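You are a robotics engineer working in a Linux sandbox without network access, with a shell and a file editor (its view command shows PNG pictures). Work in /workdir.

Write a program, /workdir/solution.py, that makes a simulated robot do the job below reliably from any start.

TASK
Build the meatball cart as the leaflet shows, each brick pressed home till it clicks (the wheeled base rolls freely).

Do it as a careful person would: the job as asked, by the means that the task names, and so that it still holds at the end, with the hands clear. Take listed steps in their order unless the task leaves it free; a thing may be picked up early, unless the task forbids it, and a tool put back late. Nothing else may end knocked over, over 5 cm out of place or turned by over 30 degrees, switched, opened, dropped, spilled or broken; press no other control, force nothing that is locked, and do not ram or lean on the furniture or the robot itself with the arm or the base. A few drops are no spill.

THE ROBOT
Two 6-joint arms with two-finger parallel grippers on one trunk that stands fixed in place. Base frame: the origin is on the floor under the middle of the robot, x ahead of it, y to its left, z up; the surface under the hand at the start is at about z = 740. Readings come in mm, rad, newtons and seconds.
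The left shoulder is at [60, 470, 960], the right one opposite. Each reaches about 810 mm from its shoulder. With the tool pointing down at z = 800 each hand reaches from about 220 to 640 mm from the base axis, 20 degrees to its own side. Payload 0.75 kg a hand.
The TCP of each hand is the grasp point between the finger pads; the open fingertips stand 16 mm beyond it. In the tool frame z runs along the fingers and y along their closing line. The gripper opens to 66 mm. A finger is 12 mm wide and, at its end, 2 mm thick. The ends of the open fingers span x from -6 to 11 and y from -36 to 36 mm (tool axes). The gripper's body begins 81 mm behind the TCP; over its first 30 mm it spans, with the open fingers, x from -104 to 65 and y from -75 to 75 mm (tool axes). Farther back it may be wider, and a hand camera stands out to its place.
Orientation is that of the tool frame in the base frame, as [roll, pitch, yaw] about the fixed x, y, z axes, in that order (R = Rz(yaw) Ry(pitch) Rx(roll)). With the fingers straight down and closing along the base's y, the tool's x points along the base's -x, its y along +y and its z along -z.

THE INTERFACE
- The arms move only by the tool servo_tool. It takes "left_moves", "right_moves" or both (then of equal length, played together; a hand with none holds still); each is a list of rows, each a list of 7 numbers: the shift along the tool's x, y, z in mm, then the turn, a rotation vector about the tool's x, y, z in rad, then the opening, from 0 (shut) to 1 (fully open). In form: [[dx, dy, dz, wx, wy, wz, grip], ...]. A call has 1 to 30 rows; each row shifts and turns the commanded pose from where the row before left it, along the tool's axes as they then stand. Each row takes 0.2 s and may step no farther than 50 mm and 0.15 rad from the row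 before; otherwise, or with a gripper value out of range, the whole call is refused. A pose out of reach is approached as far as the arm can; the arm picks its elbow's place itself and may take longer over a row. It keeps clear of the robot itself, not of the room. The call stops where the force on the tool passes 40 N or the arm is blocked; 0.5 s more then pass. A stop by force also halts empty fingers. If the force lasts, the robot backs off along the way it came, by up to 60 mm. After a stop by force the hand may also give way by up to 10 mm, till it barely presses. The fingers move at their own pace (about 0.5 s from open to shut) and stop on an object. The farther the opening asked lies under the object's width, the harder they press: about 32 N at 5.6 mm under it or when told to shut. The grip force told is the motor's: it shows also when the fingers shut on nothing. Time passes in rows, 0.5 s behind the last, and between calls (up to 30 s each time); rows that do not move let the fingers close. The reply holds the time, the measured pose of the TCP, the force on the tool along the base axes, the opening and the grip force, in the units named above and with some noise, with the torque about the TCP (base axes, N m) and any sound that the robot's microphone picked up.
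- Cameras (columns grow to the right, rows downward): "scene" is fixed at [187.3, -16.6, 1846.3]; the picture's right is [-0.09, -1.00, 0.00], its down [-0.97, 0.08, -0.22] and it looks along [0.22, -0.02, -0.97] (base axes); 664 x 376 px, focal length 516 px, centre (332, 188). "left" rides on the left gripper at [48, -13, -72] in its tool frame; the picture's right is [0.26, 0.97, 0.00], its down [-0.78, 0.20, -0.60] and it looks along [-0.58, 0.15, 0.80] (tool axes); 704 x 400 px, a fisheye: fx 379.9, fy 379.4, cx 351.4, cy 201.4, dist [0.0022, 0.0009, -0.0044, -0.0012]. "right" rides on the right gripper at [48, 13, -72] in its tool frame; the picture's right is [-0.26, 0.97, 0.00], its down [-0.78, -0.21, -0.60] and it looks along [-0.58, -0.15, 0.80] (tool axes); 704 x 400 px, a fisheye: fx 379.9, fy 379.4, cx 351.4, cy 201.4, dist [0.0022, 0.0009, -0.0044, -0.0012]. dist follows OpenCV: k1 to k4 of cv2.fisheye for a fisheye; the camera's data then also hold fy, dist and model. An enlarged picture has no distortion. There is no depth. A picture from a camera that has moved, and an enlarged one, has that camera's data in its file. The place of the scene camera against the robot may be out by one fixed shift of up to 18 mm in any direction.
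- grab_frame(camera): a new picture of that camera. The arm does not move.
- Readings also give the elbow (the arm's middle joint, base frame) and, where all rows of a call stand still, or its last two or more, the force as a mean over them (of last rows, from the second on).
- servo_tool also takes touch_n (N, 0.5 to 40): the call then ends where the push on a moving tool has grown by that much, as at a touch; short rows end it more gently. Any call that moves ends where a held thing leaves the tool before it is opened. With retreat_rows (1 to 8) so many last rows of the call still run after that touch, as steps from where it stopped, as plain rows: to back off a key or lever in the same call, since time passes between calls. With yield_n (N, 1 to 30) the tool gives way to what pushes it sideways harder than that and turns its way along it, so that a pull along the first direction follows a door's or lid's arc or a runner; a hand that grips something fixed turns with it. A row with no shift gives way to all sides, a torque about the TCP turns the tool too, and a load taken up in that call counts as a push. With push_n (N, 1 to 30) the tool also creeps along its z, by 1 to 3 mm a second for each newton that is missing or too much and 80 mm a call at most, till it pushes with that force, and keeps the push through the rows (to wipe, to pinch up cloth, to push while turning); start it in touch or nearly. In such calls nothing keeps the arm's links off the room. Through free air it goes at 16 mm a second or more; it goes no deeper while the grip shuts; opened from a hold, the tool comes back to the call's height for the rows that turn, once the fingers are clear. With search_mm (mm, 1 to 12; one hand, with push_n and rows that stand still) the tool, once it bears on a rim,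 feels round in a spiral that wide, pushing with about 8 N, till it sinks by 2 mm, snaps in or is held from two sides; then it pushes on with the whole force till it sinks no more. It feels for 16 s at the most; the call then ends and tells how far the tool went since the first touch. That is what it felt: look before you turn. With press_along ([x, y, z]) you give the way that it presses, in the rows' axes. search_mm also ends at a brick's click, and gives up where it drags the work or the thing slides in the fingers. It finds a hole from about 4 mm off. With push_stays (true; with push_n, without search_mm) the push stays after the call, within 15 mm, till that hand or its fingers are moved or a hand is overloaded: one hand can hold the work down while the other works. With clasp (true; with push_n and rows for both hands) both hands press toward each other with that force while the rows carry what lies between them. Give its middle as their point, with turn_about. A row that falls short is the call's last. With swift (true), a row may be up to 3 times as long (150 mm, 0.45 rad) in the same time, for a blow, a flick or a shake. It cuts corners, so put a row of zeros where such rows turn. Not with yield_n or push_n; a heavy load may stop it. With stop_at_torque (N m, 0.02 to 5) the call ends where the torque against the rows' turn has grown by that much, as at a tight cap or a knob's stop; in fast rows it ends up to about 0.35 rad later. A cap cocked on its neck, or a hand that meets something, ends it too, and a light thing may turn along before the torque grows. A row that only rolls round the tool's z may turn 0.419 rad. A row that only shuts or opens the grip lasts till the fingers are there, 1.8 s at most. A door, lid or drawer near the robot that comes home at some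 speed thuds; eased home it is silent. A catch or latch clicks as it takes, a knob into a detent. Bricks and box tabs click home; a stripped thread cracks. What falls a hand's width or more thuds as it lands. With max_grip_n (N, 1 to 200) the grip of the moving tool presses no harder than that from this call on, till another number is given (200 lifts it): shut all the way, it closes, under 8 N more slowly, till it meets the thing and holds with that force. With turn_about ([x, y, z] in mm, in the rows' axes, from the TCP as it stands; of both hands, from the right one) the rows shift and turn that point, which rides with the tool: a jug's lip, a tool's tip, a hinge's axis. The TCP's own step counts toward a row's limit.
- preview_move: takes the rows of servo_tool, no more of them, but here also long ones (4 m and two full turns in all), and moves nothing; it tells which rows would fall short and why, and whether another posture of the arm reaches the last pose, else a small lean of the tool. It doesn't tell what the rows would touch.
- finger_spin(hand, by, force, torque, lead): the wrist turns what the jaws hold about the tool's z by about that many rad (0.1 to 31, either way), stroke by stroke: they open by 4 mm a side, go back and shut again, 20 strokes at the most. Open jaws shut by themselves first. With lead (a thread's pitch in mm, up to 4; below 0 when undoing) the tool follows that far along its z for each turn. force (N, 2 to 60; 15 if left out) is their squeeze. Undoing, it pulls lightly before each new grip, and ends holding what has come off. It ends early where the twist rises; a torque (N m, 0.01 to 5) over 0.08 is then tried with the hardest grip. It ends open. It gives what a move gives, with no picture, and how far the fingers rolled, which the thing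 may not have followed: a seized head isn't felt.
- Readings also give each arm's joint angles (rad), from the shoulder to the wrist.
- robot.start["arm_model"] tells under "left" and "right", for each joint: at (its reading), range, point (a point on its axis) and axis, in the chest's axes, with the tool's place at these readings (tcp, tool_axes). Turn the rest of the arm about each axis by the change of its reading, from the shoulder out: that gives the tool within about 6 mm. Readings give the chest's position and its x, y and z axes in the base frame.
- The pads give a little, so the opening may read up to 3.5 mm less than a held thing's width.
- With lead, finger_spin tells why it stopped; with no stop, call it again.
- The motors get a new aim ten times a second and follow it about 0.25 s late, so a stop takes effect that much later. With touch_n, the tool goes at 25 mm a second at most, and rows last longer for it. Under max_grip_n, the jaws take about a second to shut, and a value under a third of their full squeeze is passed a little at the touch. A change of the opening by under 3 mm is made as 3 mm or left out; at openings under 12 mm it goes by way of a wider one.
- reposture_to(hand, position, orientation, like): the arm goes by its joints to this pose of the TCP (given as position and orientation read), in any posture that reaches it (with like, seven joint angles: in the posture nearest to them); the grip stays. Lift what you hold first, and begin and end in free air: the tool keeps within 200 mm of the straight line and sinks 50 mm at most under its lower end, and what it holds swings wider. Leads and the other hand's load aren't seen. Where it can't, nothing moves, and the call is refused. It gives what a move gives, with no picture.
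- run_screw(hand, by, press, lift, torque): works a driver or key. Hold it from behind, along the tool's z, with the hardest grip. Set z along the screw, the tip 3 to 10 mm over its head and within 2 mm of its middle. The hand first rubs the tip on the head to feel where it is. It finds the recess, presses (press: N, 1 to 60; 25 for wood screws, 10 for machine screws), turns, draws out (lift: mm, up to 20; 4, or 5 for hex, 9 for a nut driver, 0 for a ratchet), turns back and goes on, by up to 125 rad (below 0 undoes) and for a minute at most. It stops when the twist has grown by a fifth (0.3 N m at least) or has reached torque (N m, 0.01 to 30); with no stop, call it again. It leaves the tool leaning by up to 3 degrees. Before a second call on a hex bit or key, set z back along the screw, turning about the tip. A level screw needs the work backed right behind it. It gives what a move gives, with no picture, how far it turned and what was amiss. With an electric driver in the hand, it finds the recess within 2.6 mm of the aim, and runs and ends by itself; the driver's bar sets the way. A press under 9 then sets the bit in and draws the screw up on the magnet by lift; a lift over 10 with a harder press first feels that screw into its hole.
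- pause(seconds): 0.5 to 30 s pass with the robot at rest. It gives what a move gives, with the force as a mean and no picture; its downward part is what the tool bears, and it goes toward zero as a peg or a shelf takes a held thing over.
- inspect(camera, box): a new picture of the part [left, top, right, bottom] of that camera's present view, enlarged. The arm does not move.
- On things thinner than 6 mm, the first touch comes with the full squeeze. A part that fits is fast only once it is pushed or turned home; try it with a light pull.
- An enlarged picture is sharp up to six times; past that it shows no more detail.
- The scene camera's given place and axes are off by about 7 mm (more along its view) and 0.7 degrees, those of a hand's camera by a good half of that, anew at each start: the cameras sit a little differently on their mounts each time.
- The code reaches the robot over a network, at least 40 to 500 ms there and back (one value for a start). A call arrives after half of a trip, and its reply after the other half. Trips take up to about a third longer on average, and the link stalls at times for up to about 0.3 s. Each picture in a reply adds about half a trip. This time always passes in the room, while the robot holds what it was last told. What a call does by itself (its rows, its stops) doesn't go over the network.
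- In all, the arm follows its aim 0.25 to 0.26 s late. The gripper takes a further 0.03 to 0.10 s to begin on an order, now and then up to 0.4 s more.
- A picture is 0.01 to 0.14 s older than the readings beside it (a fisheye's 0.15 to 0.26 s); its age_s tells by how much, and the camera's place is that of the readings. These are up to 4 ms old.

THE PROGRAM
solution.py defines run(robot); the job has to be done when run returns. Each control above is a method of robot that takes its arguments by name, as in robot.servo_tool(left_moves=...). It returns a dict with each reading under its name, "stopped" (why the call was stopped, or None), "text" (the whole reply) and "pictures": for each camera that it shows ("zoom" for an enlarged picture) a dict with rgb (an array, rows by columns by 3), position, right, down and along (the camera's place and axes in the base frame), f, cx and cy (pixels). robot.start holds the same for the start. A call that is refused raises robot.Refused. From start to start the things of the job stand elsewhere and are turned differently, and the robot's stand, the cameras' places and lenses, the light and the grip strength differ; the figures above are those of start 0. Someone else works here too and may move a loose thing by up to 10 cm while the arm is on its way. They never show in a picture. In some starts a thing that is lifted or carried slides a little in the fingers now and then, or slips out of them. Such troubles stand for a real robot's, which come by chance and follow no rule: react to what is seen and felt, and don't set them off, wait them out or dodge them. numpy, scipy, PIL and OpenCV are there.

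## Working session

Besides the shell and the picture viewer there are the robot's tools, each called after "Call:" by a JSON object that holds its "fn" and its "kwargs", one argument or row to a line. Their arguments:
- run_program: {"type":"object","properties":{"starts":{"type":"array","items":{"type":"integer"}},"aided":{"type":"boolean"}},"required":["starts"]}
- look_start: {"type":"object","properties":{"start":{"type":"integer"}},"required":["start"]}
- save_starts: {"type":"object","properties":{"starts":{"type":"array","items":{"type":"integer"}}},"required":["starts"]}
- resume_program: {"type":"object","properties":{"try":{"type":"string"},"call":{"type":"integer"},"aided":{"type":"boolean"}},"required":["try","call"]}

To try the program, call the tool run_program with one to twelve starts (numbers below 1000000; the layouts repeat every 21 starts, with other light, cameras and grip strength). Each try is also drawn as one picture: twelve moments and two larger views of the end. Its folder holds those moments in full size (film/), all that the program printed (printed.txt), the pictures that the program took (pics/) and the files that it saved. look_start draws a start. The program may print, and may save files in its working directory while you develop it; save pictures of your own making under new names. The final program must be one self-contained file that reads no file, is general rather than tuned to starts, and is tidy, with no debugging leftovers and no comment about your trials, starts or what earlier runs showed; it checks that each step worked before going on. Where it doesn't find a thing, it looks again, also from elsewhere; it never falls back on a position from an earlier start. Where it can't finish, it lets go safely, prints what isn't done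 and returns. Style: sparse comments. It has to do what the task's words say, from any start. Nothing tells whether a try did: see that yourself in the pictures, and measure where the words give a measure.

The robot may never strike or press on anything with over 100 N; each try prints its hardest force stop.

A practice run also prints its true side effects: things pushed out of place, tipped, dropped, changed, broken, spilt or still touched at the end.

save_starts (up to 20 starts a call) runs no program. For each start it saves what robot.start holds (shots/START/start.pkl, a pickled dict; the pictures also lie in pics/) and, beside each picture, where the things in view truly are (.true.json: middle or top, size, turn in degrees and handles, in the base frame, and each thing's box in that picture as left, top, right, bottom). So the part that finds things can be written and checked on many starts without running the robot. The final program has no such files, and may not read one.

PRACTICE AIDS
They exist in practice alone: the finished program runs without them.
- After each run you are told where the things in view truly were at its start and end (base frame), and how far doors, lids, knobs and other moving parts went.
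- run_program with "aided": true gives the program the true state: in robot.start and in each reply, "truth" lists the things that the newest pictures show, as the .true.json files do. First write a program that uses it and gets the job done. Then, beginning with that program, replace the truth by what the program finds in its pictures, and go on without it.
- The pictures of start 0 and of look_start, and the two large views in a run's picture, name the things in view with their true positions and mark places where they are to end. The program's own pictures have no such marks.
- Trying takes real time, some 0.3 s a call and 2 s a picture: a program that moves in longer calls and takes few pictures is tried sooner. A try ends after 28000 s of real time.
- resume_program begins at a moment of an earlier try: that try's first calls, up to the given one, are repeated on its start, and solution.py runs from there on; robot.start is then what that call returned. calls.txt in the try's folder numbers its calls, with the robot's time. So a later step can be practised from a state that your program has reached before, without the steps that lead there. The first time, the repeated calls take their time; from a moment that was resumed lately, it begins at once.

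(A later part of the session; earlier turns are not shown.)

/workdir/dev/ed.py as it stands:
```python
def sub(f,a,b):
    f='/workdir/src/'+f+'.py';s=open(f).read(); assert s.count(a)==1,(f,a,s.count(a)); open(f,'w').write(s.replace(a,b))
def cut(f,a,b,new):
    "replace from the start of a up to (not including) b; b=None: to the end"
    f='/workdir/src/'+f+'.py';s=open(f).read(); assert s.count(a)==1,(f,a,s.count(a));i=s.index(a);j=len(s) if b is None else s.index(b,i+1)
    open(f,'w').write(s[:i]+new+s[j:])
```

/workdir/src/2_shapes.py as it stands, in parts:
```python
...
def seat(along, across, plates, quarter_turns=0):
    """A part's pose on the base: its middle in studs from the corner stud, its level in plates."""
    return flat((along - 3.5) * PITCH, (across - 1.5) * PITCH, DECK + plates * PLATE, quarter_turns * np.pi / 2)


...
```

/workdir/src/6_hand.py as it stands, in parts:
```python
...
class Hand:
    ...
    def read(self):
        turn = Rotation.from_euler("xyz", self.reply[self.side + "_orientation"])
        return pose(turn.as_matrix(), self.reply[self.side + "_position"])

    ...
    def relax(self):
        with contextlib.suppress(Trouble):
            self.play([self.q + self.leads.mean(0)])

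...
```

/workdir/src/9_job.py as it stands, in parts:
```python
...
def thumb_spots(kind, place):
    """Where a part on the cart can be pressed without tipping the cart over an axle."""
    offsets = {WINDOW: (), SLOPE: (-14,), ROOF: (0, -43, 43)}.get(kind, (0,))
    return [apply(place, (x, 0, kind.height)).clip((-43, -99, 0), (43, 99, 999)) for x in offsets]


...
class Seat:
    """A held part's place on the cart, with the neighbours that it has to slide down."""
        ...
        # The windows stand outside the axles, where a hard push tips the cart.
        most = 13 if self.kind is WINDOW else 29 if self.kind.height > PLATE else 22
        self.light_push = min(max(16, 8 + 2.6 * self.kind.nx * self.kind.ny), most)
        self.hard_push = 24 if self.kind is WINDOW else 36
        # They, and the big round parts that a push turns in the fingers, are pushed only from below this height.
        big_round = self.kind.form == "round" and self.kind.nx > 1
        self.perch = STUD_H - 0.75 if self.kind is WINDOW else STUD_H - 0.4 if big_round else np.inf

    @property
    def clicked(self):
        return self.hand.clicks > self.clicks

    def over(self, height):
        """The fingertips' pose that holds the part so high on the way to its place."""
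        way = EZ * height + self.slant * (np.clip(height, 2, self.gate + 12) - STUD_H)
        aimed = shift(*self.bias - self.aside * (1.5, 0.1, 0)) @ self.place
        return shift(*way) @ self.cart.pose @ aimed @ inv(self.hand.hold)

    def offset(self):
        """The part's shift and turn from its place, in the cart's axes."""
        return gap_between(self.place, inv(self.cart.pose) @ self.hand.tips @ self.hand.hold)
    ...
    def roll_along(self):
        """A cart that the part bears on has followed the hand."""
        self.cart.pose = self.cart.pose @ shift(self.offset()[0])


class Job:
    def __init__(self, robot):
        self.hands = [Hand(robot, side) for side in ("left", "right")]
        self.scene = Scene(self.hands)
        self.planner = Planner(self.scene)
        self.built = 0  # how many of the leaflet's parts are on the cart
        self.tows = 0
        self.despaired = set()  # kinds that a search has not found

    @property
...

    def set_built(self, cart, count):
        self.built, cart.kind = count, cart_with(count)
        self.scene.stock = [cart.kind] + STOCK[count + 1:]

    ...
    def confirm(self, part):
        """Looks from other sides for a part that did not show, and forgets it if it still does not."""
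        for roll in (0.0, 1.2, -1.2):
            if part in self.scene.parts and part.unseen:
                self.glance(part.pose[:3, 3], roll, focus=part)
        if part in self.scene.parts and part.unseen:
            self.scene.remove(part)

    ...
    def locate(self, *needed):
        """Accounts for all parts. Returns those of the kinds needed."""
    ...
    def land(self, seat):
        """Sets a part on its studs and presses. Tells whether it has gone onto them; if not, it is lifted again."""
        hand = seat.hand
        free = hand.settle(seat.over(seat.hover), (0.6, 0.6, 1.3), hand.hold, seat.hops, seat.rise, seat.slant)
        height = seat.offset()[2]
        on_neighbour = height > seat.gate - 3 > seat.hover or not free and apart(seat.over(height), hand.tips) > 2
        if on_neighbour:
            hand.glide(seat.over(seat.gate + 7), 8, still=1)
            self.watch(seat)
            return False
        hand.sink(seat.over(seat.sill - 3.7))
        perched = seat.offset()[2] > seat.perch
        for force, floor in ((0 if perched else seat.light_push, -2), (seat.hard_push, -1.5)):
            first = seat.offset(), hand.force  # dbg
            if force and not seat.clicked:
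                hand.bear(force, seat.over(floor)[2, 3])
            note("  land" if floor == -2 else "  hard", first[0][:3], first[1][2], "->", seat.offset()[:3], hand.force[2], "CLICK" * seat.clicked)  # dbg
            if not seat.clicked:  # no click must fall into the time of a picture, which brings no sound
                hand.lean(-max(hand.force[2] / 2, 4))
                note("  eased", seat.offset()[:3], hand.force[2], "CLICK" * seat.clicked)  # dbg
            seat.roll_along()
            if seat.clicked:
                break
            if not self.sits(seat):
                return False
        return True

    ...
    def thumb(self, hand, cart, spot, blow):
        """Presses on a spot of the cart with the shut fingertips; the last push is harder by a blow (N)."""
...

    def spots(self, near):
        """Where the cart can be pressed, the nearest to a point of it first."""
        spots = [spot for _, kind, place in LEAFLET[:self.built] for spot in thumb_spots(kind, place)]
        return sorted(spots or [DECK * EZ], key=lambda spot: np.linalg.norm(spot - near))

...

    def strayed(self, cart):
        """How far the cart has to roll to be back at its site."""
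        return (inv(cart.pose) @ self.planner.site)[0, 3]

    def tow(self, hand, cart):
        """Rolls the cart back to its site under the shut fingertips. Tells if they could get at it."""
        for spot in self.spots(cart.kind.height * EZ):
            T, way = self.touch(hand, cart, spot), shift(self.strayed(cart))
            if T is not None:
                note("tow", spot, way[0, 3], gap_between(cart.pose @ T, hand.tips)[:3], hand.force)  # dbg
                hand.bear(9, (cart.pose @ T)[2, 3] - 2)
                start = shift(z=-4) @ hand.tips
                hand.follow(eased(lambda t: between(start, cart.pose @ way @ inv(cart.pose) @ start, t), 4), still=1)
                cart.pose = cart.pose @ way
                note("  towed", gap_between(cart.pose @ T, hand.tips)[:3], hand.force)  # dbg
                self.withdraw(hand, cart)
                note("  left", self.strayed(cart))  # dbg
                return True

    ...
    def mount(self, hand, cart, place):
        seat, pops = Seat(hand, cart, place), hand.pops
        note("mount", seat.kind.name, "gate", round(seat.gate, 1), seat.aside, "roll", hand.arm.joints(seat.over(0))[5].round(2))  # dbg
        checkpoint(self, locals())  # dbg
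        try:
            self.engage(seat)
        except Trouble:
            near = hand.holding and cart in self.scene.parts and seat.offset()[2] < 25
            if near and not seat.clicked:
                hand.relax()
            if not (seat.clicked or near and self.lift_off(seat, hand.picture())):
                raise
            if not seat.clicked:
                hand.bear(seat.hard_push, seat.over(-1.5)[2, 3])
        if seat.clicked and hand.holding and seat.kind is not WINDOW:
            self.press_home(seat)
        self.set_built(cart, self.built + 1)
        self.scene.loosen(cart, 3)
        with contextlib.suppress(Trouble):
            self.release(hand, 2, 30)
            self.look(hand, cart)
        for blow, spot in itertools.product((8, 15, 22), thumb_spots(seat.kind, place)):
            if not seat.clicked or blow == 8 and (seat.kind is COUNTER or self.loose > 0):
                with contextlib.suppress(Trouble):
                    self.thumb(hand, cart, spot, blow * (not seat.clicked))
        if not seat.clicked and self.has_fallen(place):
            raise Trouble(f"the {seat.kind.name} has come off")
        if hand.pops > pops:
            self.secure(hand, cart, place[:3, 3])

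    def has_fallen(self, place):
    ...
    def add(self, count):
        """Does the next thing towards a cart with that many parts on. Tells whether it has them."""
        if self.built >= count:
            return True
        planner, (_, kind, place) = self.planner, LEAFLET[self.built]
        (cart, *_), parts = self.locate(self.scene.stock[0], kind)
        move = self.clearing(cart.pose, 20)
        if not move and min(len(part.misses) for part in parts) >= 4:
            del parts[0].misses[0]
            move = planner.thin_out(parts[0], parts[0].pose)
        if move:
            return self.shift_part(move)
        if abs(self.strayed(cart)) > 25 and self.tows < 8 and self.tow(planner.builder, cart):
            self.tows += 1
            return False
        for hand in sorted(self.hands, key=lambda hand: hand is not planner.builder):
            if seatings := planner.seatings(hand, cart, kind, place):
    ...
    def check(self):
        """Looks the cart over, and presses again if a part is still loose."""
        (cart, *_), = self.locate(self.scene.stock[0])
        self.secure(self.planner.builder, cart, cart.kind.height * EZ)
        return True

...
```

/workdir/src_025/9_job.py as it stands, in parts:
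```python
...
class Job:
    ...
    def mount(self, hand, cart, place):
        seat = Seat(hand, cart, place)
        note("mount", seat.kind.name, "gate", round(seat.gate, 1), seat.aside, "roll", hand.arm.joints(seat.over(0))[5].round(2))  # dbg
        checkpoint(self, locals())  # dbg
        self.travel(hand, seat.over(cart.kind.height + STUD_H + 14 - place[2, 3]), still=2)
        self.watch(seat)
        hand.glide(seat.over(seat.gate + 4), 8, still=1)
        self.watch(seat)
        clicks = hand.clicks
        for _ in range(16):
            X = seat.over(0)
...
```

```bash
cd /workdir && cat src/8_plan.py
```

```text
# ---------------------------------------------------------------- choosing grips and places

PUSH_REACH = 570.0
NO_WAY = 1e6
TILTS = (0, 0.13, -0.13, 0.28, -0.28, 0.45, -0.45, 0.62, -0.62, 0.76, -0.76, 0.9, -0.9)


class Grasp:
    """The fingertips' pose in a part's frame, the width between them, and how awkward that is."""

    def __init__(self, T, width, offset=0.0, cost=0.0, spins=False, on_studs=False):
        self.pose, self.width, self.offset, self.spins, self.on_studs = T, width, offset, spins or on_studs, on_studs
        self.tilt = round(np.arctan2(T[2, 0], -T[2, 2]), 2)
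        self.cost = cost + 0.3 * abs(offset) + 7 * abs(self.tilt)
        self.gaps = (3.5, 2.5) if on_studs else (7.0, 5.0, 3.5, 2.5)  # how far each open finger may stand off


def leaning(offset, height, tilt):
    return pose(rot(EY * tilt) @ DOWN, (offset, 0, height))


def faces(kind):
    """The yaws at which the fingers can shut on a part, with its half sizes along and between them."""
    for yaw in np.arange(0, 6.28, np.pi / 8 if kind.form == "round" else np.pi / 2):
        length, side = kind.half if abs(np.cos(yaw)) > 0.5 else kind.half[::-1]
        if side < 32:
            yield yaw, length, side


def body_grasps(kind):
    for yaw, length, side in faces(kind):
        by_lip = kind is SLOPE and side > length
        most = {"round": 2, "slope": 4}.get(kind.form, length - 5)
        usual = (13, 9.5, 6.5) if kind.height > PLATE else (13,)
        overlaps = {BASE: (7,), SLOPE: (13,), WINDOW: (13, 11.3, 6.5)}.get(kind, usual)
        for offset, overlap, tilt in itertools.product((0, 2, -2, 4, -4, 6, -6, 12, -12, 20, -20), overlaps, TILTS):
            if abs(offset) <= most:
                height = max(0 if by_lip else kind.height - overlap, 0.8 + 5 * abs(np.sin(tilt)))
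                cost = 0.35 * (13 - overlap) + 6 * (side > 30) + 2 * (side > length) + 14 * by_lip
                T = flat(0, 0, 0, yaw) @ leaning(offset, height, tilt)
                yield Grasp(T, 2 * side, offset, cost, kind.form == "round")


def stud_grasps(kind):
    """Across two studs, for a part that lies far out or is hemmed in."""
    studs = np.array([block for block in kind.blocks if block[3] == STUD_R])
    for (a, b), tilt in itertools.product(itertools.permutations(studs[:, :2], 2), TILTS):
        middle, width = (a + b) / 2, round(np.hypot(*(b - a)) + 2 * STUD_R, 1)
        if np.hypot(*middle) < 9 and width < 58:
            offset = np.clip(-8 * tilt, -3.8, 3.8)
            frame = flat(*middle, kind.height, np.arctan2(*(b - a)[::-1]) + np.pi / 2)
            T = frame @ leaning(offset, 0.5 + 5 * abs(np.sin(tilt)), tilt)
            room = min(block_gaps(apply(T, hand_points(width + 2 * gap)), studs).min() for gap in (1.5, 3.5))
            if room > 0.15:
                yield Grasp(T, width, offset, 14 + np.hypot(*middle) / 4 + 4 * excess(1.5, room), on_studs=True)


@functools.cache
def grasps(kind):
    return sorted([*body_grasps(kind), *stud_grasps(kind)], key=lambda grasp: grasp.cost)


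@functools.cache
def tumbles(kind):
    """Grasps from every side, for a part that has fallen over."""
    found, angles = [], np.arange(-31, 32) * np.pi / 32
    for (yaw, length, side), angle, depth in itertools.product(faces(kind), angles, (3, 0, -3, -6)):
        middle = 2.5 if kind is SLOPE and side > length else kind.height / 2
        T = flat(0, 0, middle, yaw) @ leaning(0, 0, angle) @ shift(z=depth)
        if abs(angle) > 1 or T[2, 3] > 0.8 + 5 * abs(np.sin(angle)):
            found.append(Grasp(T, 2 * side, 0, 4 - depth / 2 + 6 * (side > 30), kind.form == "round"))
    return found


def turns_of(kind):
    return [flat(0, 0, 0, yaw) for yaw in np.arange(0, 6.28, kind.period)]


class Move:
    """A hand takes a part with some grasp and opening, and brings it to a goal."""

    def __init__(self, cost, hand, part, grasp, opening, goal=None):
        self.cost, self.hand, self.part, self.grasp, self.opening, self.goal = cost, hand, part, grasp, opening, goal


def best(moves):
    return min((move for move in moves if move and move.cost < NO_WAY), key=lambda move: move.cost, default=None)


def distances(points, point):
    return np.linalg.norm((points - point)[..., :2], axis=-1)


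def excess(value, limit):
    return np.maximum(value - limit, 0)


def bodies(parts):
    return np.array([part.blocks[0] for part in parts]).reshape(-1, 7)


def berth(kind):
    """How far from the cart's middle a part has to lie: the late ones are taken beside a tall cart."""
    return 130.0 if kind in (WINDOW, ROOF, RIDGE, SLOPE, LAMP) else 95.0


def headroom(X, opening):
    """How far the hand stays over the table; the fingertips may touch it."""
    points = hand_points(round(min(opening, OPEN), 1))
    heights = apply(X, points)[:, 2] - TABLE
    return heights[points[:, 2] < -20].min() - 5 if heights.min() > -0.5 else -1.0


class Planner:
    def __init__(self, scene):
        self.scene = scene
        self.builder, self.site = None, None

    def room(self, X, opening, blocks):
        """How far the open hand stays from everything at a pose."""
        points = apply(X, hand_points(round(min(opening, OPEN), 1)))
        return min(self.scene.clearance(points, blocks), headroom(X, opening))

    def strain(self, hand, X, reach=REACH):
        """A cost for postures near the arm's limits."""
        if not (hand.arm.reaches(X, reach) and hand.arm.reaches(shift(z=45) @ X, STRETCH - 5)):
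            return NO_WAY
        q = np.abs(hand.arm.joints(X))
        return max(0, hand.arm.extent(X) - 535) / 15 + 0.3 * q[5] + 8 * max(0, q[5] - 2.7) + q[3]

    def take(self, hand, part, grasp, W=None):
        X, opening = (part.pose if W is None else W) @ grasp.pose, None
        cost = self.strain(hand, X) + 10 * abs(X[2, 1]) if X[2, 2] < -0.4 and abs(X[2, 1]) < 0.7 else NO_WAY
        if cost < NO_WAY:
            blocks = self.scene.blocks(part)
            for gap in grasp.gaps:
                opening = min(grasp.width + 2 * gap, OPEN)
                room = self.room(X, opening, blocks)
                if room > min(gap, 4):
                    break
            cost += 0.4 * (7 - gap) + 2.5 * max(0, 3 - room) + NO_WAY * (room < 0.8)
            cost += 8 * self.scene.hides(part, (X @ inv(hand.fingers))[:3, 3] + 10 * EZ, W)
            cost += sum(12 * np.exp(-rows_needed(X, miss, 40, 0.4)) for miss in part.misses)
        return Move(grasp.cost + cost, hand, part, grasp, opening)

    def seat_cost(self, hand, X, width):
        cost = self.strain(hand, X, PUSH_REACH)
        if cost < NO_WAY:
            room = self.room(X, width + 4, self.scene.blocks())
            cost += 2 * max(0, 3.5 - room) + NO_WAY * (room < 1.0)
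        return cost

    def seatings(self, hand, cart, kind, place):
        """The grasps with which a part can be pressed on, each with its cost and the part's pose on the cart."""
        found, blindness = [], {}

        def cost_of(grasp, T):
            cost = self.seat_cost(hand, cart.pose @ T @ grasp.pose, grasp.width)
            yaw = round(yaw_of(T @ grasp.pose @ pose(DOWN)) * 8 / np.pi) % 16
            if cost < NO_WAY and yaw not in blindness:
                blockers = [(finger_shape(grasp.width), hand.fingers), (kind.shape, hand.fingers @ inv(grasp.pose))]
                below = hand.fingers @ inv(shift(z=8) @ T @ grasp.pose)
                edges = visible_edges(hand.pic, cart.kind.shape, below, blockers)
                blindness[yaw] = 8 * np.exp(-(edges[2] <= HOLE).sum() / 100)
            return cost + blindness.get(yaw, 0)

        for grasp in grasps(kind):
            if abs(grasp.tilt) < 0.2 and abs(grasp.offset) < 8 and grasp.cost < 14 and grasp.width < 60:
                cost, T = min(((cost_of(grasp, place @ turn), place @ turn) for turn in turns_of(kind)),
                              key=lambda option: option[0])
                if cost < NO_WAY:
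                    found.append((grasp, cost + 20 * abs(grasp.tilt) + 0.3 * abs(grasp.offset), T))
        return sorted(found, key=lambda option: option[0].cost + option[1])

    def thumb_pose(self, hand, cart, spot):
        """The pose on the cart of shut fingertips that press on a spot, or None."""
        poses = [flat(*spot, yaw) @ pose(DOWN) for yaw in np.arange(4) * np.pi / 2]
        costs = [self.seat_cost(hand, shift(z=STUD_H + 2) @ cart.pose @ T, 0) for T in poses]
        return poses[np.argmin(costs)] if min(costs) < NO_WAY else None

    def direct(self, hand, part, seatings, W=None):
        """The best way to take a part straight to its seat."""
        chosen = Move(NO_WAY, hand, part, None, None)
        for grasp, cost, T in seatings:
            if grasp.cost + cost > chosen.cost:
                break
            move = self.take(hand, part, grasp, W)
            move.cost, move.goal = move.cost + cost, T
            chosen = best([chosen, move]) or chosen
        return chosen

    def takes(self, part):
        """For each hand and lean of the hand, the best ways to take a part."""
        found, choice = {}, grasps(part.kind) + (tumbles(part.kind) if part.astray else [])
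        for hand, grasp in itertools.product(self.scene.hands, choice):
            key = hand, grasp.tilt
            if key not in found or grasp.cost < found[key].cost:
                move = self.take(hand, part, grasp)
                found[key] = best([move, found.get(key, move)]) or move
        return sorted((move for move in found.values() if move.cost < NO_WAY), key=lambda move: move.cost)

    def spots(self):
        """Points on the table, with their distances from its edge and from the leaflet."""
        scene = self.scene
        spots = np.array([(x, y, TABLE) for x in range(150, 760, 10) for y in range(-850, 851, 10)], float)
        spots = spots[scene.inset[cells_of(spots)] > 0]
        return spots, scene.inset[cells_of(spots)], scene.leaflet_gaps(spots)

    def set_down(self, take, rest, spots, costs, blocks, yaws, judge, patience):
        """Completes a move with the best of some spots that the hand can serve; judge adds a cost for what follows."""
        hand, chosen, X = take.hand, None, shift(z=TABLE) @ rest @ take.grasp.pose
        if X[2, 2] > -0.3 or abs(X[2, 1]) > 0.3 or headroom(X, take.grasp.width + 10) < 3:
            return None
        left = distances(spots, hand.arm.shoulder) < REACH + 5 + 215 * np.hypot(*X[:2, 2])
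        while patience >= 0 and left.any():
            n = np.flatnonzero(left)[costs[left].argmin()]
            if costs[n] >= NO_WAY or chosen and take.cost + costs[n] + 1.5 > chosen.cost:
                break
            goals, before = [flat(*spots[n], yaw) @ rest for yaw in yaws(spots[n])], patience
            strains = [self.strain(hand, W @ take.grasp.pose) for W in goals]
            for m in np.argsort(strains)[:3 + 9 * (rest[2, 2] < 0.99)]:
                points = apply(goals[m] @ take.grasp.pose, hand_points(round(take.grasp.width + 10, 1)))
                if strains[m] < NO_WAY and self.scene.clearance(points, blocks) > 6:
                    patience -= 1
                    move = copy.copy(take)
                    move.cost, move.goal = take.cost + costs[n] + strains[m] + judge(goals[m]), goals[m]
                    chosen = best([move, chosen or move])
            left &= distances(spots, spots[n]) > (1 if patience < before else 15)
        return chosen

    def transfer(self, part, judge=lambda W: 0.0, avoid=(), takes=None, rests=(np.eye(4),), ignore=()):
        """A move that brings a part to a free spot within the building hand's reach, or at least nearer to it."""
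        spots, inset, leaflet = self.spots()
        size = max(distances(apply(rest, part.kind.corners), 0).max() for rest in rests)
        others = [other for other in self.scene.parts if other is not part and other not in ignore]
        gaps = block_gaps(spots, bodies(others)).min(1, initial=500) - size
        radius, inner = distances(spots, self.builder.arm.shoulder), 300 if rests[0][2, 2] > 0.5 else 430
        costs = (excess(radius, 520) / 12 + excess(inner, radius) / 10 + excess(45, gaps) / 5
                 + excess(80, inset - size) / 12 + distances(spots, part.pose[:3, 3]) / 200
                 + NO_WAY * ((gaps < 14) | (inset < size + 20) | (leaflet < size + 30)))
        berths = [self.site] + [other.pose for other in others if other.kind.name == "cart"]
        for W, keep_off in [*((W, berth(part.kind)) for W in berths), *((W, 85) for W in avoid)]:
            spare = distances(spots, W[:3, 3]) - size - keep_off
            costs += excess(40, spare) / 10 + NO_WAY * (spare < 5)
        yaws, blocks = np.arange(12) * np.pi / 6, self.scene.blocks(part, *ignore)
        return best(self.set_down(take, rest, spots, costs, blocks, lambda spot: yaws, judge, 8)
                    for take in (self.takes(part) if takes is None else takes) for rest in rests)

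    def rescue(self, part, takes=None):
        """A move that sets a part upright on the table, or else lays it so that the next move can."""
        takes, kind = self.takes(part) if takes is None else takes, part.kind

        def facing(W):
            return 10 + 10 * W[:2, 2] @ unit((W[:3, 3] - self.builder.arm.shoulder)[:2])

        move = self.transfer(part, takes=takes)
        for angle in (0.15, 0.6, 1.3, np.pi / 2) if kind.height == PLATE else (0.15, np.pi / 2):
            rests = [rest @ turn for rest in kind.sides(angle) for turn in turns_of(kind)]
            move = move or self.transfer(part, facing, takes=takes, rests=rests)
        return move

    def thin_out(self, part, W):
        """A move that takes away a loose part, other than this one, from near a place."""
        neighbours = sorted(self.scene.near(W, 150, part), key=lambda other: apart(other.pose, W))
        moves = (self.transfer(other, avoid=[W]) for other in neighbours if other.kind.form != "base")
        return next(filter(None, moves), None)

    def way_for(self, part):
        """A move that takes away a neighbour of a part that cannot be gripped, or else of the spot that it needs."""
        loose = [other for other in self.scene.parts if other is not part and other.kind.form != "base"]
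        wish = self.transfer(part, ignore=loose) if part.kind.form != "base" else None
        return self.thin_out(part, wish.goal if wish else part.pose)

    def in_the_way(self, points):
        """For points on the table, how far inside the cart's berth there each loose part would lie."""
        parts = [part for part in self.scene.parts if part.kind.form != "base"]
        return parts, np.array([berth(part.kind) for part in parts]) - block_gaps(points, bodies(parts))

    def choose_site(self, base):
        """Picks the hand that will build, and a roomy place where the base points at its shoulder."""
        spots, inset, leaflet = self.spots()
        parts, inside = self.in_the_way(spots)
        crowding = 5 * (inside > 0).sum(1) + (inside + 40).clip(0, 40).sum(1) / 25
        moves = []
        for take in self.takes(base):
            shoulder = take.hand.arm.shoulder
            radius = distances(spots, shoulder)
            far = sum(distances(part.pose[:3, 3], shoulder) > 560 for part in parts)
            costs = (far + crowding + excess(np.abs(radius - 410), 20) / 10 + excess(180, inset) / 3.5
                     + excess(200, leaflet) / 12 + excess(150, np.abs(spots[:, 1]) + 0.5 * spots[:, 0] - 250) / 15
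                     + distances(spots, base.pose[:3, 3]) / 300
                     + NO_WAY * ((radius > 485) | (inset < 95) | (leaflet < 110)))

            def yaws(spot):
                return np.arctan2(*(spot - shoulder)[1::-1]) + np.array([-0.4, 0.4, np.pi - 0.4, np.pi + 0.4])

            moves.append(self.set_down(take, np.eye(4), spots, costs, np.zeros((0, 7)), yaws, lambda W: 0.0, 4))
        move = best(moves)
        self.builder = move.hand if move else self.scene.hands[int(base.pose[1, 3] < 0)]
        self.site = move.goal if move else base.pose
        return move
```

```bash
cd /workdir && grep -n "LEAFLET = " -B32 -A32 src/2_shapes.py | sed -n 1,90p; sed -n 283,293p src/9_job.py; cat dev/res.sh; cat dev/ed.py
```

```text
190-        shape.points, shape.tangents, shape.kinds = shape.points[bare], shape.tangents[bare], shape.kinds[bare]
191-        shape.add_shape(kind.shape, T)
192-        whole.bulk = [*self.bulk, *(apply(T, corners) for corners in kind.bulk)]
193-        whole.colours = self.colours + kind.colours
194-        whole.blocks = np.vstack([self.blocks, blocks])
195-        return whole
196-
197-
198-BASE = Kind("wheeled base", "dark", "base", 8, 4, DECK)
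199-BLUE = Kind("blue 2x4 brick", "blue", "box", 4, 2, BRICK)
200-BAR = Kind("white 1x4 brick", "white", "box", 4, 1, BRICK)
201-GREEN = Kind("green round brick", "green", "round", 2, 2, BRICK)
202-COUNTER = Kind("yellow 3x4 plate", "yellow", "box", 4, 3, PLATE)
203-GREY = Kind("grey round brick", "grey", "round", 2, 2, BRICK)
204-LID = Kind("black 2x2 plate", "dark", "box", 2, 2, PLATE)
205-BOWLS = Kind("white round brick", "white", "round", 2, 2, BRICK)
206-ORANGE = Kind("orange 2x2 brick", "orange", "box", 2, 2, BRICK)
207-CHILLI = Kind("red 1x1 round brick", "red", "round", 1, 1, BRICK)
208-SOY = Kind("brown 1x1 round brick", "brown", "round", 1, 1, BRICK)
209-WINDOW = Kind("window frame", "white", "box", 4, 1, 2 * BRICK)
210-ROOF = Kind("red 2x8 plate", "red", "box", 8, 2, PLATE)
211-RIDGE = Kind("white 2x2 brick", "white", "box", 2, 2, BRICK)
212-SLOPE = Kind("red sloped brick", "red", "slope", 3, 2, BRICK)
213-LAMP = Kind("yellow round brick", "yellow", "round", 2, 2, BRICK)
214-
215-
216-def seat(along, across, plates, quarter_turns=0):
217-    """A part's pose on the base: its middle in studs from the corner stud, its level in plates."""
218-    return flat((along - 3.5) * PITCH, (across - 1.5) * PITCH, DECK + plates * PLATE, quarter_turns * np.pi / 2)
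219-
220-
221-# The leaflet: step, part, place.
222:LEAFLET = [
223-    (2, BLUE, seat(0.5, 1.5, 0, 1)), (2, BLUE, seat(6.5, 1.5, 0, 1)),
224-    (3, BAR, seat(3.5, 0, 0)), (3, GREEN, seat(3.5, 2.5, 0)),
225-    (4, COUNTER, seat(1, 1.5, 3, 1)), (4, COUNTER, seat(6, 1.5, 3, 1)),
226-    (5, GREY, seat(3.5, 2.5, 3)), (5, LID, seat(3.5, 2.5, 6)),
227-    (6, BOWLS, seat(5.5, 0.5, 4)), (6, ORANGE, seat(1.5, 1.5, 4)),
228-    (7, CHILLI, seat(2, 0, 4)), (7, SOY, seat(5, 3, 4)),
229-    (8, WINDOW, seat(0, 1.5, 4, 1)), (8, WINDOW, seat(7, 1.5, 4, 1)),
230-    (9, ROOF, seat(3.5, 1.5, 10)),
231-    (10, RIDGE, seat(3.5, 1.5, 11)), (10, SLOPE, seat(1, 1.5, 11, 2)), (10, SLOPE, seat(6, 1.5, 11)),
232-    (11, LAMP, seat(3.5, 1.5, 14)),
233-]
234-STOCK = [BASE] + [kind for _, kind, _ in LEAFLET]
235-KINDS = list(dict.fromkeys(STOCK))
236-
237-
238-@functools.cache
239-def cart_with(count):
240-    """The cart when so many of the leaflet's parts are on it."""
241-    return cart_with(count - 1).joined(*LEAFLET[count - 1][1:]) if count else BASE
                if abs(x) < 1.5 + n / 2 and abs(y) < 2.5 and -1 - n / 4 - grounded < z < 1.8 + n / 4:
                    return
                hand.retrim(0.7, shift(z=z * (hand.force[2] > 8)) @ goal(0, across))
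                hand.sink(goal(0, across), 8)
        raise Trouble(f"the fingers do not get round the {part.kind.name}")

    def release(self, hand, gap, rise):
        hand.load = None
        hand.relax()
        hand.set_grip(min(hand.grasp.width + 2 * min(gap, hand.grasp.gaps[0]), OPEN))
        hand.glide(shift(z=rise) @ hand.tips, 8, still=1)
#!/bin/bash
# res.sh [run call [upto]]
if [ -n "$1" ]; then sed "s/^RESUME=None/RESUME=('$1',$2)/; s/^UPTO=None/UPTO=${3:-None}/" /workdir/dev/sol_full.py > /workdir/solution.py; else cp /workdir/dev/sol_full.py /workdir/solution.py; fi
python3 -c "exec(open('/workdir/solution.py').read())"
def sub(f,a,b):
    f='/workdir/src/'+f+'.py';s=open(f).read(); assert s.count(a)==1,(f,a,s.count(a)); open(f,'w').write(s.replace(a,b))
def cut(f,a,b,new):
    "replace from the start of a up to (not including) b; b=None: to the end"
    f='/workdir/src/'+f+'.py';s=open(f).read(); assert s.count(a)==1,(f,a,s.count(a));i=s.index(a);j=len(s) if b is None else s.index(b,i+1)
    open(f,'w').write(s[:i]+new+s[j:])
```

```bash
cd /workdir && ls; ls runs 2>/dev/null | tail -30; cat dev/sum.py; cat dev/nn.sh
```

```text
dev
mont.py
pics
runs
shots
solution.py
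src
src_025
src_029
src_036
src_038
src_044
start0
041_start36
041_start37
041_start38
041_start39
041_start40
041_start42
041_start43
042_start34
043_start34
044_start33
045_start44
045_start45
045_start46
045_start47
045_start49
045_start50
045_start51
045_start52
045_start53
045_start54
046_start55
046_start56
046_start57
046_start58
046_start59
046_start60
046_start61
046_start63
046_start64
046_start69
# sum.py run-prefix : one compact line of events per start
import sys,glob,re
for d in sorted(glob.glob(f'/workdir/runs/{sys.argv[1]}*'),key=lambda d:int(d.split('start')[-1])):
    try: L=open(d+'/notes.txt').read().splitlines()
    except OSError: continue
    out=[];c=dict(land=0,thread=0,put=0)
    for l in L:
        call,t=l[1:].split('] ',1);t=t.strip();w=t.split()[0]
        if w in c: c[w]+=1
        if w=='DONE':
            out.append(t.split()[1]+(f"t{c['thread']}" if c['thread']>1 else '')+(f"l{c['land']}" if c['land']>1 else '')+(f"p{c['put']}" if c['put']>1 else ''));c=dict.fromkeys(c,0)
        elif w in('TROUBLE','LOST','MOVED','gone:','FALLEN'): out.append(f"<{call} {t.replace('TROUBLE ','').replace('the ','')[:48]}>")
        elif w=='missing' and '[]' not in t: out.append(t)
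        elif w=='SLID': out.append(f'<{call} slid>')
        elif w in('hard','thumb'): out.append(w[0].upper()+('' if 'CLICK' in t else '-'))
        elif w=='roll': out.append('R')
        elif w=='heard' and 'click' not in t: out.append(f'<{call} {t[6:26]}>')
    print(d.split('/')[-1],'calls',call,' '.join(out)[:int(sys.argv[2]) if len(sys.argv)>2 else 700]);print()
#!/bin/bash
# nn.sh run from to [drop]
awk -F'[][]' -v a=$2 -v b=$3 '$2>=a && $2<=b' /workdir/runs/$1/notes.txt | grep -v -E "${4:-xxxx}" | sed -E 's/ +/ /g; s/\[ /[/g; s/ \]/]/g; s/([0-9]\.[0-9])[0-9]+/\1/g; s/\.([] ])/\1/g; s/ (brick|plate)//; s/^\[([0-9]+)\]/\1/' | cut -c1-115
```

```bash
cd /workdir && python3 - <<'E'
import glob,re
for d in sorted(glob.glob('runs/0[34]*')):
    try: L=open(d+'/notes.txt').read().splitlines()
    except OSError: continue
    last=None;done=-1;lc=0
    for l in L:
        call,t=l[1:].split('] ',1);t=t.strip()
        if t.startswith('DONE'): done=int(t.split()[1])
        if t.startswith('heard') and 'pop' in t: print(d[5:],call,'after part',done,t[:60],'| last:',last[:50])
        if not t.startswith(('heard','held','look')): last=t
E
```

```text
035_start15 531 after part 11 heard pop | last: home [-7.91  0.66 -9.99] 11.4
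035_start15 588 after part 12 heard pop | last: home [-1.35  0.16 -0.73] 18.4
037_start24 174 after part 1 heard pop | last: thread [ 0.14 -0.18 19.47 -0.02 -0.37 -0.15] [-6. 
038_start26 578 after part 10 heard click, pop | last: seen [ 0.7   1.49  0.99  1.36 -1.36 -1.07] 0.24 89
038_start29 635 after part 13 heard pop | last: roll back 61.081059108402826
038_start29 696 after part 14 heard pop | last: along 0.16 17904
038_start31 422 after part 6 heard pop | last: home [ 0.    0.31 -0.82] 33.8
041_start33 465 after part 6 heard pop | last: home [-0.   -0.14 -0.99] 30.3
041_start39 571 after part 9 heard pop | last: thumb [-24.  -24.   76.4] [-1.02 -3.87  5.13] [-0.
041_start40 616 after part 11 heard pop | last: hard [-0.07  0.08  3.13] 5.7 -> [-4.22  0.1  -4.8 
041_start40 677 after part 11 heard pop | last: thumb [24.  24.  76.4] [2.55 1.33 4.18] [ 4.8  0.5
041_start40 770 after part 13 heard click, pop | last: eased [-11.78   1.19 -15.77] 4.1
041_start42 737 after part 14 heard pop | last: home [0.36 0.53 1.48] 31.8
041_start42 777 after part 15 heard pop | last: roll back -18.750596171185975
045_start44 378 after part 6 heard pop | last: eased [ 1.75  0.42 -0.72] 5.8 CLICK
045_start44 380 after part 6 heard pop | last: home [-0.86  0.28 -0.82] 15.1
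045_start49 589 after part 11 heard click, pop | last: eased [-14.09   1.78 -12.2 ] 3.5
045_start49 812 after part 15 heard pop, pop, pop | last: roll back -22.91268211849166
045_start53 440 after part 6 heard pop | last: home [-0.   -0.95 -1.42] 37.8
046_start57 469 after part 7 heard pop | last: at [ 0.21  1.87 -0.34] [3. 0. 5.]
046_start59 397 after part 6 heard pop | last: home [ 0.97 -0.36 -0.37] 22.0
046_start59 816 after part 13 heard pop | last: mount red 2x8 plate gate 4.3 [0. 0. 0.] roll 0.41
046_start69 802 after part 12 heard pop | last: hard [ 0.13 -0.11 -0.06] 4.9 -> [-1.52 -0.29 -3.52
046_start69 1005 after part 13 heard pop | last: home [-0.23  0.88  2.62] 32.1
046_start69 1022 after part 13 heard pop | last: thumb [  0.   0. 102.] [ 1.2  -0.36  2.73] [ 6.8 -
046_start69 1275 after part 14 heard pop | last: hard [ 1.39 -1.    3.58] 6.6 -> [-0.38 -0.46  2.43
046_start69 1277 after part 14 heard pop | last: roll back -22.343787253574874
```

```bash
cd /workdir && cp -r src src_046 && python3 - <<'E'
exec(open('/workdir/dev/ed.py').read())
sub('9_job','''        self.tows = 0
''','''        self.tows = 0
        self.heeded = 0  # how many of the pops heard have been seen to
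''')
sub('9_job','''    def set_built(self, cart, count):''','''    @property
    def pops(self):
        return sum(hand.pops for hand in self.hands)

    def set_built(self, cart, count):''')
cut('9_job','    def spots(self, near):','    def strayed(self, cart):','''    def spots(self):
        """Where the cart can be pressed, the latest part first."""
        return [spot for _, kind, place in LEAFLET[:self.built][::-1] for spot in thumb_spots(kind, place)]

    def secure(self, cart):
        """Presses on the cart's parts till all that came loose have clicked again."""
        self.heeded = self.pops
        for spot in self.spots():
            if self.loose > 0:
                with contextlib.suppress(Trouble):
                    self.confirm(cart)
                    self.thumb(self.planner.builder, cart, spot, 0)

''')
sub('9_job','''        for spot in self.spots(cart.kind.height * EZ):
''','''        for spot in sorted(self.spots() or [DECK * EZ], key=lambda spot: np.linalg.norm(spot - cart.kind.height * EZ)):
''')
sub('9_job','''        seat, pops = Seat(hand, cart, place), hand.pops
''','''        seat = Seat(hand, cart, place)
''')
sub('9_job','''        if hand.pops > pops:
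            self.secure(hand, cart, place[:3, 3])
''','')
sub('9_job','''        (cart, *_), parts = self.locate(self.scene.stock[0], kind)
''','''        (cart, *_), parts = self.locate(self.scene.stock[0], kind)
        if self.pops > self.heeded:
            return self.secure(cart)
''')
sub('9_job','''        self.secure(self.planner.builder, cart, cart.kind.height * EZ)
''','''        self.secure(cart)
''')
sub('9_job','''            seat.roll_along()
            if seat.clicked:
                break
''','''            elif seat.kind is WINDOW:  # a cart that has tipped may throw it off as it comes down
                hand.relax()
            seat.roll_along()
            if seat.clicked:
                break
''')
E
sed -n '/def land/,/def sits/p' src/9_job.py; bash dev/nn.sh 046_start69 770 830 'held|look'
```

```text
    def land(self, seat):
        """Sets a part on its studs and presses. Tells whether it has gone onto them; if not, it is lifted again."""
        hand = seat.hand
        free = hand.settle(seat.over(seat.hover), (0.6, 0.6, 1.3), hand.hold, seat.hops, seat.rise, seat.slant)
        height = seat.offset()[2]
        on_neighbour = height > seat.gate - 3 > seat.hover or not free and apart(seat.over(height), hand.tips) > 2
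        if on_neighbour:
            hand.glide(seat.over(seat.gate + 7), 8, still=1)
            self.watch(seat)
            return False
        hand.sink(seat.over(seat.sill - 3.7))
        perched = seat.offset()[2] > seat.perch
        for force, floor in ((0 if perched else seat.light_push, -2), (seat.hard_push, -1.5)):
            first = seat.offset(), hand.force  # dbg
            if force and not seat.clicked:
                hand.bear(force, seat.over(floor)[2, 3])
            note("  land" if floor == -2 else "  hard", first[0][:3], first[1][2], "->", seat.offset()[:3], hand.force[2], "CLICK" * seat.clicked)  # dbg
            if not seat.clicked:  # no click must fall into the time of a picture, which brings no sound
                hand.lean(-max(hand.force[2] / 2, 4))
                note("  eased", seat.offset()[:3], hand.force[2], "CLICK" * seat.clicked)  # dbg
            elif seat.kind is WINDOW:  # a cart that has tipped may throw it off as it comes down
                hand.relax()
            seat.roll_along()
            if seat.clicked:
                break
            if not self.sits(seat):
                return False
        return True

    def sits(self, seat):
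770 at [-2.1 -2.4 2.0] [-0 -0 3]
771 at [-0.5 -0.8 1.7] [1 -0 4]
772 shut 14.4 24.9
774 mount window frame gate 19.2 [1 0 0] roll -1.7
784 thread [-0.0 -0.2 12.9 0.2 0.2 -0.2] [19 -5 -2]
786 land [-1.6 -0.7 3.9] -0.6 -> [-1.6 -0.7 3.9] -0.6 
787 eased [-2.2 -0.3 3.8] -4.3 
788 seen [-0.3 -0.5 3.6 0.0 -0.3 -0.1] 0.6 278
791 along 0.2 15977
797 land [-0.5 0.0 2.6] 7.2 -> [-2.5 0.0 0.0] 13.9 
798 eased [-2.8 -0.1 -0.1] 4.9 
799 seen [-0.1 0.0 -0.8 0.0 -0.1 -0.1] 0.7 271
801 heard click
801 hard [0.1 -0.1 -0.0] 4.9 -> [-1.5 -0.2 -3.5] 12.9 CLICK
802 heard pop
807 there? 2079
815 thumb [32 -16 76.4] [0.4 0.0 0.8] [4.2 -1.2 37.5] 
825 thumb [24 24 76.4] [3.2 1.5 4.6] [9.8 -1.8 34.6] 
```

```bash
cd /workdir && grep -l "cannot be pressed" runs/04[56]*/notes.txt | while read f; do d=$(basename $(dirname $f)); echo $d $(grep "cannot be pressed" $f | cut -c1-60 | tr '\n' ' '); done; ls runs/046_start59 | head -80 | tr '\n' ' '; cat dev/t49.py
```

```text
045_start44 [545] TROUBLE the brown 1x1 round brick cannot be pressed on
045_start46 [583] TROUBLE the brown 1x1 round brick cannot be pressed on [600] TROUBLE the brown 1x1 round brick cannot be pressed on
045_start51 [328] TROUBLE the yellow 3x4 plate cannot be pressed on as i [613] TROUBLE the brown 1x1 round brick cannot be pressed on
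045_start54 [547] TROUBLE the brown 1x1 round brick cannot be pressed on
046_start55 [552] TROUBLE the brown 1x1 round brick cannot be pressed on
046_start59 [546] TROUBLE the brown 1x1 round brick cannot be pressed on [566] TROUBLE the brown 1x1 round brick cannot be pressed on
046_start60 [238] TROUBLE the yellow 3x4 plate cannot be pressed on as i [280] TROUBLE the yellow 3x4 plate cannot be pressed on as i
046_start64 [571] TROUBLE the brown 1x1 round brick cannot be pressed on
calls.txt ck_1016.pkl ck_123.pkl ck_137.pkl ck_158.pkl ck_175.pkl ck_196.pkl ck_210.pkl ck_230.pkl ck_264.pkl ck_288.pkl ck_323.pkl ck_345.pkl ck_360.pkl ck_384.pkl ck_408.pkl ck_431.pkl ck_445.pkl ck_468.pkl ck_488.pkl ck_495.pkl ck_515.pkl ck_536.pkl ck_561.pkl ck_581.pkl ck_695.pkl ck_713.pkl ck_727.pkl ck_743.pkl ck_768.pkl ck_77.pkl ck_786.pkl ck_809.pkl ck_825.pkl ck_832.pkl ck_84.pkl ck_846.pkl ck_853.pkl ck_951.pkl ck_974.pkl ck_99.pkl ck_994.pkl film film.png notes.txt pics printed.txt solution.py trace.pkl # dry run of the planner: moves are taken as done
import sys
exec(open('/workdir/dev/load.py').read())
os.chdir('/tmp')
class R: pass
LOG=[]
def note(*a): pass
def checkpoint(*a): pass
def dry(J):
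    S=J.scene
    def pick(m):
        S.remove(m.part);m.hand.kind=m.part.kind;m.hand.frm=m.part.pose[:2,3]
    def put(h,W):
        S.add(h.kind,W);LOG.append(f'{h.kind.name[:7]}({h.side[0]}){h.frm.round().astype(int)}>{W[:2,3].round().astype(int)}')
    def mount(h,cart,place): J.set_built(cart,J.built+1);LOG.append(f'#{J.built}')
    J.pick,J.put_down,J.mount=pick,put,mount
    J.confirm=lambda p:setattr(p,'unseen',False);J.recover=lambda:LOG.append('TROUBLE');J.check=lambda:True
if __name__=='__main__':
    J,x=restore(R(),sys.argv[1],int(sys.argv[2]));dry(J)
    try: J.assemble()
    except Stuck as e: print('stuck',e)
    print(*LOG,round(time.process_time()))
```

```bash
cd /workdir && bash dev/nn.sh 046_start59 530 570 | head -70; bash dev/nn.sh 046_start60 222 240 | head -40; cat dev/load.py | head -80
```

```text
531 look brown 1x1 round (0.6, 40)
532 at [0.8 0.2 -1.5] [-2 1 4]
533 at [0.0 -0.9 -0.6] [-0 0 4]
534 shut 14.4 33.3
536 held 0.7 29 [-0.2 -0.0 0.0 0.1 -0.1 0.0] | slid 0.8 [-1.1 0.2 1.8 0.1 1.9 -0.0]
536 look 
536 mount brown 1x1 round gate 19.2 [1 0 0] roll -2.7
539 held 0.6 28 [-0.1 0.0 -0.0 0.0 -0.0 -0] | slid 0.7 [-0.3 0.1 0.9 0.3 3.6 -0.0]
539 SLID [-0.3 0.1 0.9 0.3 3.6 -0.0]
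539 look cart (0.7, 230)
541 held 0.8 31 [0 0.0 0.0 0.1 -0.1 -0.1] | slid 0.7 
541 look cart (0.6, 207)
546 along 0.0 24647
546 held 0.8 31 [-0.0 0 0.0 0.1 -0.0 -0.1] | slid 0.7 
546 TROUBLE the brown 1x1 round cannot be pressed on as it is held
546 put brown 1x1 round [520 390] 0.0
549 held 0.7 29 [-0.0 -0.0 0.0 0.1 -0.1 -0.2] | slid 0.7 
549 look 
550 down [-3.6 0.6 0.8 0.0 -0.0 0.2] [1.3 0.1 3.9]
554 look brown 1x1 round (0.7, 45)
554 pick brown 1x1 round left [527 389] cost 4 tilt -0.0 off 2 z 9.7 open 29.6 
556 look brown 1x1 round (0.6, 37)
557 at [4.9 -0.2 1.6] [1 -0 4]
558 at [-0.2 -0.2 0.2] [-0 -0 4]
559 shut 14.4 33.8
561 held 0.8 32 [-0.2 0.1 -0 0.2 -0.2 0.0] | slid 0.7 
561 look 
561 mount brown 1x1 round gate 19.2 [1 0 0] roll -2.7
564 held 0.6 25 [-0.4 0.1 -0.0 0.3 0.1 0.0] | slid 0.7 [-0.8 0.2 1.3 0.4 2.2 0.0]
564 SLID [-0.8 0.2 1.3 0.4 2.2 0.0]
564 look cart (0.6, 214)
566 held 0.7 30 [0.0 0.1 0.0 0.0 0.0 -0.0] | slid 0.7 
566 look cart (0.6, 216)
566 TROUBLE the brown 1x1 round cannot be pressed on as it is held
566 put brown 1x1 round [520 390] 0.0
569 held 0.8 30 [-0.0 0.0 0.0 0.1 -0.0 -0.0] | slid 0.7 
569 look 
570 down [1.0 2.0 2.0 0.0 -0.4 0.2] [-4.6 0.9 3.7]
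222 along 0.0 7491
222 held 0.8 214 [-0.0 -0.0 -0.2 0.0 0.0 -0.0] | slid 0.8 
222 look cart (0.6, 99)
228 land [1.9 0.1 3.7] 12.4 -> [3.7 0.2 3.7] 23.6 
229 eased [3.7 0.0 3.6] 11.4 
230 held 0.7 209 [-0 -0.0 -0.3 0.3 0.1 0.0] | slid 0.7 
230 seen [-1.1 -1.4 3 -0.2 -0.4 0.4] 0.7 110
233 along 0.1 7460
233 held 0.7 202 [-0.0 -0.0 -0.3 0.2 -0.0 -0] | slid 0.7 
233 look cart (0.7, 103)
238 along 0.0 7437
238 held 0.7 203 [-0.0 -0.0 -0.3 0.3 -0.1 0.0] | slid 0.8 
238 TROUBLE the yellow 3x4 cannot be pressed on as it is held
238 put yellow 3x4 [542 280] 0.6
import glob,os,pickle,time,json
import numpy as np
np.set_printoptions(precision=2,suppress=True,linewidth=200)
TRACE=[];CALLS=[0]
np.set_printoptions(legacy='1.25')
def note(*a):
    with open('notes.txt','a') as f: print(f'[{CALLS[0]}]',*a,file=f)
def trace(what,*a):
    if what=='call': return CALLS[0]
    if what=='track': a=(a[0],a[1].name if a[1].name!='cart' else len(a[1].bulk)-5,*a[2:-1],[(None if n==0 else [k.name for k in KINDS if k.shape is s][:1],T) for n,(s,T) in enumerate(a[-1])])
    if what=='shots': a=([(h.side,p.call,p.q,p.opening,h.fingers) for h,p in a[0]],)
    TRACE.append((what,CALLS[0],*a))
for _f in sorted(glob.glob(globals().get('SRC','/workdir/src')+'/*.py')):
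    exec(compile(open(_f).read(),_f,'exec'),globals())
class Counted:
    def __init__(s,robot): s._r=robot;s.start=robot.start;s.Refused=robot.Refused
    def __getattr__(s,n):
        f=getattr(s._r,n)
        def call(*a,**k):
            if CALLS[0]>1500: raise KeyError('budget')
            CALLS[0]+=1;r=f(*a,**k)
            if n!='inspect': TRACE.append(('reply',CALLS[0],n,{a:b for a,b in r.items() if a not in('pictures','text')}))
            if r.get('heard'): note('heard',r['heard'])
            return r
        return call
def save_trace(robot): pickle.dump(dict(trace=TRACE,start={k:v for k,v in robot.start.items() if k!='pictures'}),open('trace.pkl','wb'))
def load_pic(run,call):
    calls=[int(l.split()[0]) for l in open(run+'/calls.txt') if 'inspect' in l]
    f=sorted(glob.glob(run+'/pics/*_zoom.png'),key=lambda f:int(os.path.basename(f).split('_')[0]))[calls.index(call)-len(calls)]
    d=json.load(open(f[:-3]+'json'));d['rgb']=cv2.imread(f)[:,:,::-1]
    p=Picture(d);p.call=call;return p
def overlay(pic,items,scale=1.0,crop=None):
    im=pic.rgb.copy()
    if scale!=1: im=cv2.resize(im,None,fx=scale,fy=scale,interpolation=cv2.INTER_CUBIC)
    for it in items:
        shape,T=it[:2]; bl=it[2] if len(it)>2 else ()
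        P,t,k=visible_edges(pic,shape,T,bl)
        for (u,v),kk in zip(pic.project(apply(T,P)),k):
            cv2.circle(im,(int(((u+.5)*scale-.5)*16),int(((v+.5)*scale-.5)*16)),14,[(0,255,0),(255,0,255),(0,255,255),(255,255,0)][kk],-1,cv2.LINE_AA,4)
    return im
def sheet(ims,out,cols=3):
    h=max(i.shape[0] for i in ims);w=max(i.shape[1] for i in ims)
    W=np.zeros((h*((len(ims)+cols-1)//cols),w*cols,3),np.uint8)
    for n,i in enumerate(ims): W[n//cols*h:n//cols*h+i.shape[0],n%cols*w:n%cols*w+i.shape[1]]=i
    cv2.imwrite(out,W[:,:,::-1])
NAMES={'dark grey wheeled base':BASE,'blue two-by-four brick':BLUE,'white one-by-four brick':BAR,'light green round brick':GREEN,'yellow three-by-four building plate':COUNTER,'grey round brick':GREY,'black two-by-two building plate':LID,'orange two-by-two brick':ORANGE,'white round brick':BOWLS,'red round brick':CHILLI,'brown round brick':SOY,'white one-by-four window frame':WINDOW,'red two-by-eight building plate':ROOF,'red two-by-three sloped brick':SLOPE}
def truth(start):
    seen={}
    for c in ['scene','left','right']:
        for t in json.load(open(f'/workdir/shots/{start}/pics/000_{c}.true.json'))['things']: seen[(t['name'],tuple(t['centre']))]=t
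    return [(NAMES[t['name']],flat(*t['centre'][:2],740,np.radians(t['yaw']))) for t in seen.values()]

BYNAME={k.name:k for k in KINDS}
cart_at=cart_with
def kind_of(x): return BYNAME[x] if isinstance(x,str) else cart_at(x)
def load_trace(run): return pickle.load(open(run+'/trace.pkl','rb'))['trace']
DEG=np.array([1,1,1,57.3,57.3,57.3])
import io
def _globals(): return {id(k):k.name for k in KINDS}
class _P(pickle.Pickler):
    def persistent_id(s,o):
        if isinstance(o,Counted): return 'robot'
        if isinstance(o,Kind): return o.name if id(o) in _G else str(len(o.bulk)-5)
class _U(pickle.Unpickler):
    def persistent_load(s,i): return s.robot if i=='robot' else cart_with(int(i)) if i.isdigit() else BYNAME[i]
    def find_class(s,m,n): return globals()[n] if n in('Job','Hand','Arm','Scene','Planner','Part','Kind','Shape','Seat','Move','Grasp','Picture') else super().find_class(m,n)
_G=_globals()
def checkpoint(job,extra=None):
    import sys,types
    mod=sys.modules.setdefault('ck',types.ModuleType('ck'))
    for n in('Job','Hand','Arm','Scene','Planner','Part','Kind','Shape','Seat','Move','Grasp','Picture'):
        c=globals()[n];c.__module__='ck';setattr(mod,n,c)
    with open(f'ck_{CALLS[0]}.pkl','wb') as f: _P(f).dump((job,{k:v for k,v in (extra or {}).items() if k!='self'}))
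def restore(robot,run,call):
    u=_U(open(sorted(glob.glob(f'/workdir/runs/{run}*'))[0]+f'/ck_{call}.pkl','rb'));u.robot=robot;CALLS[0]=call
    return u.load()
```

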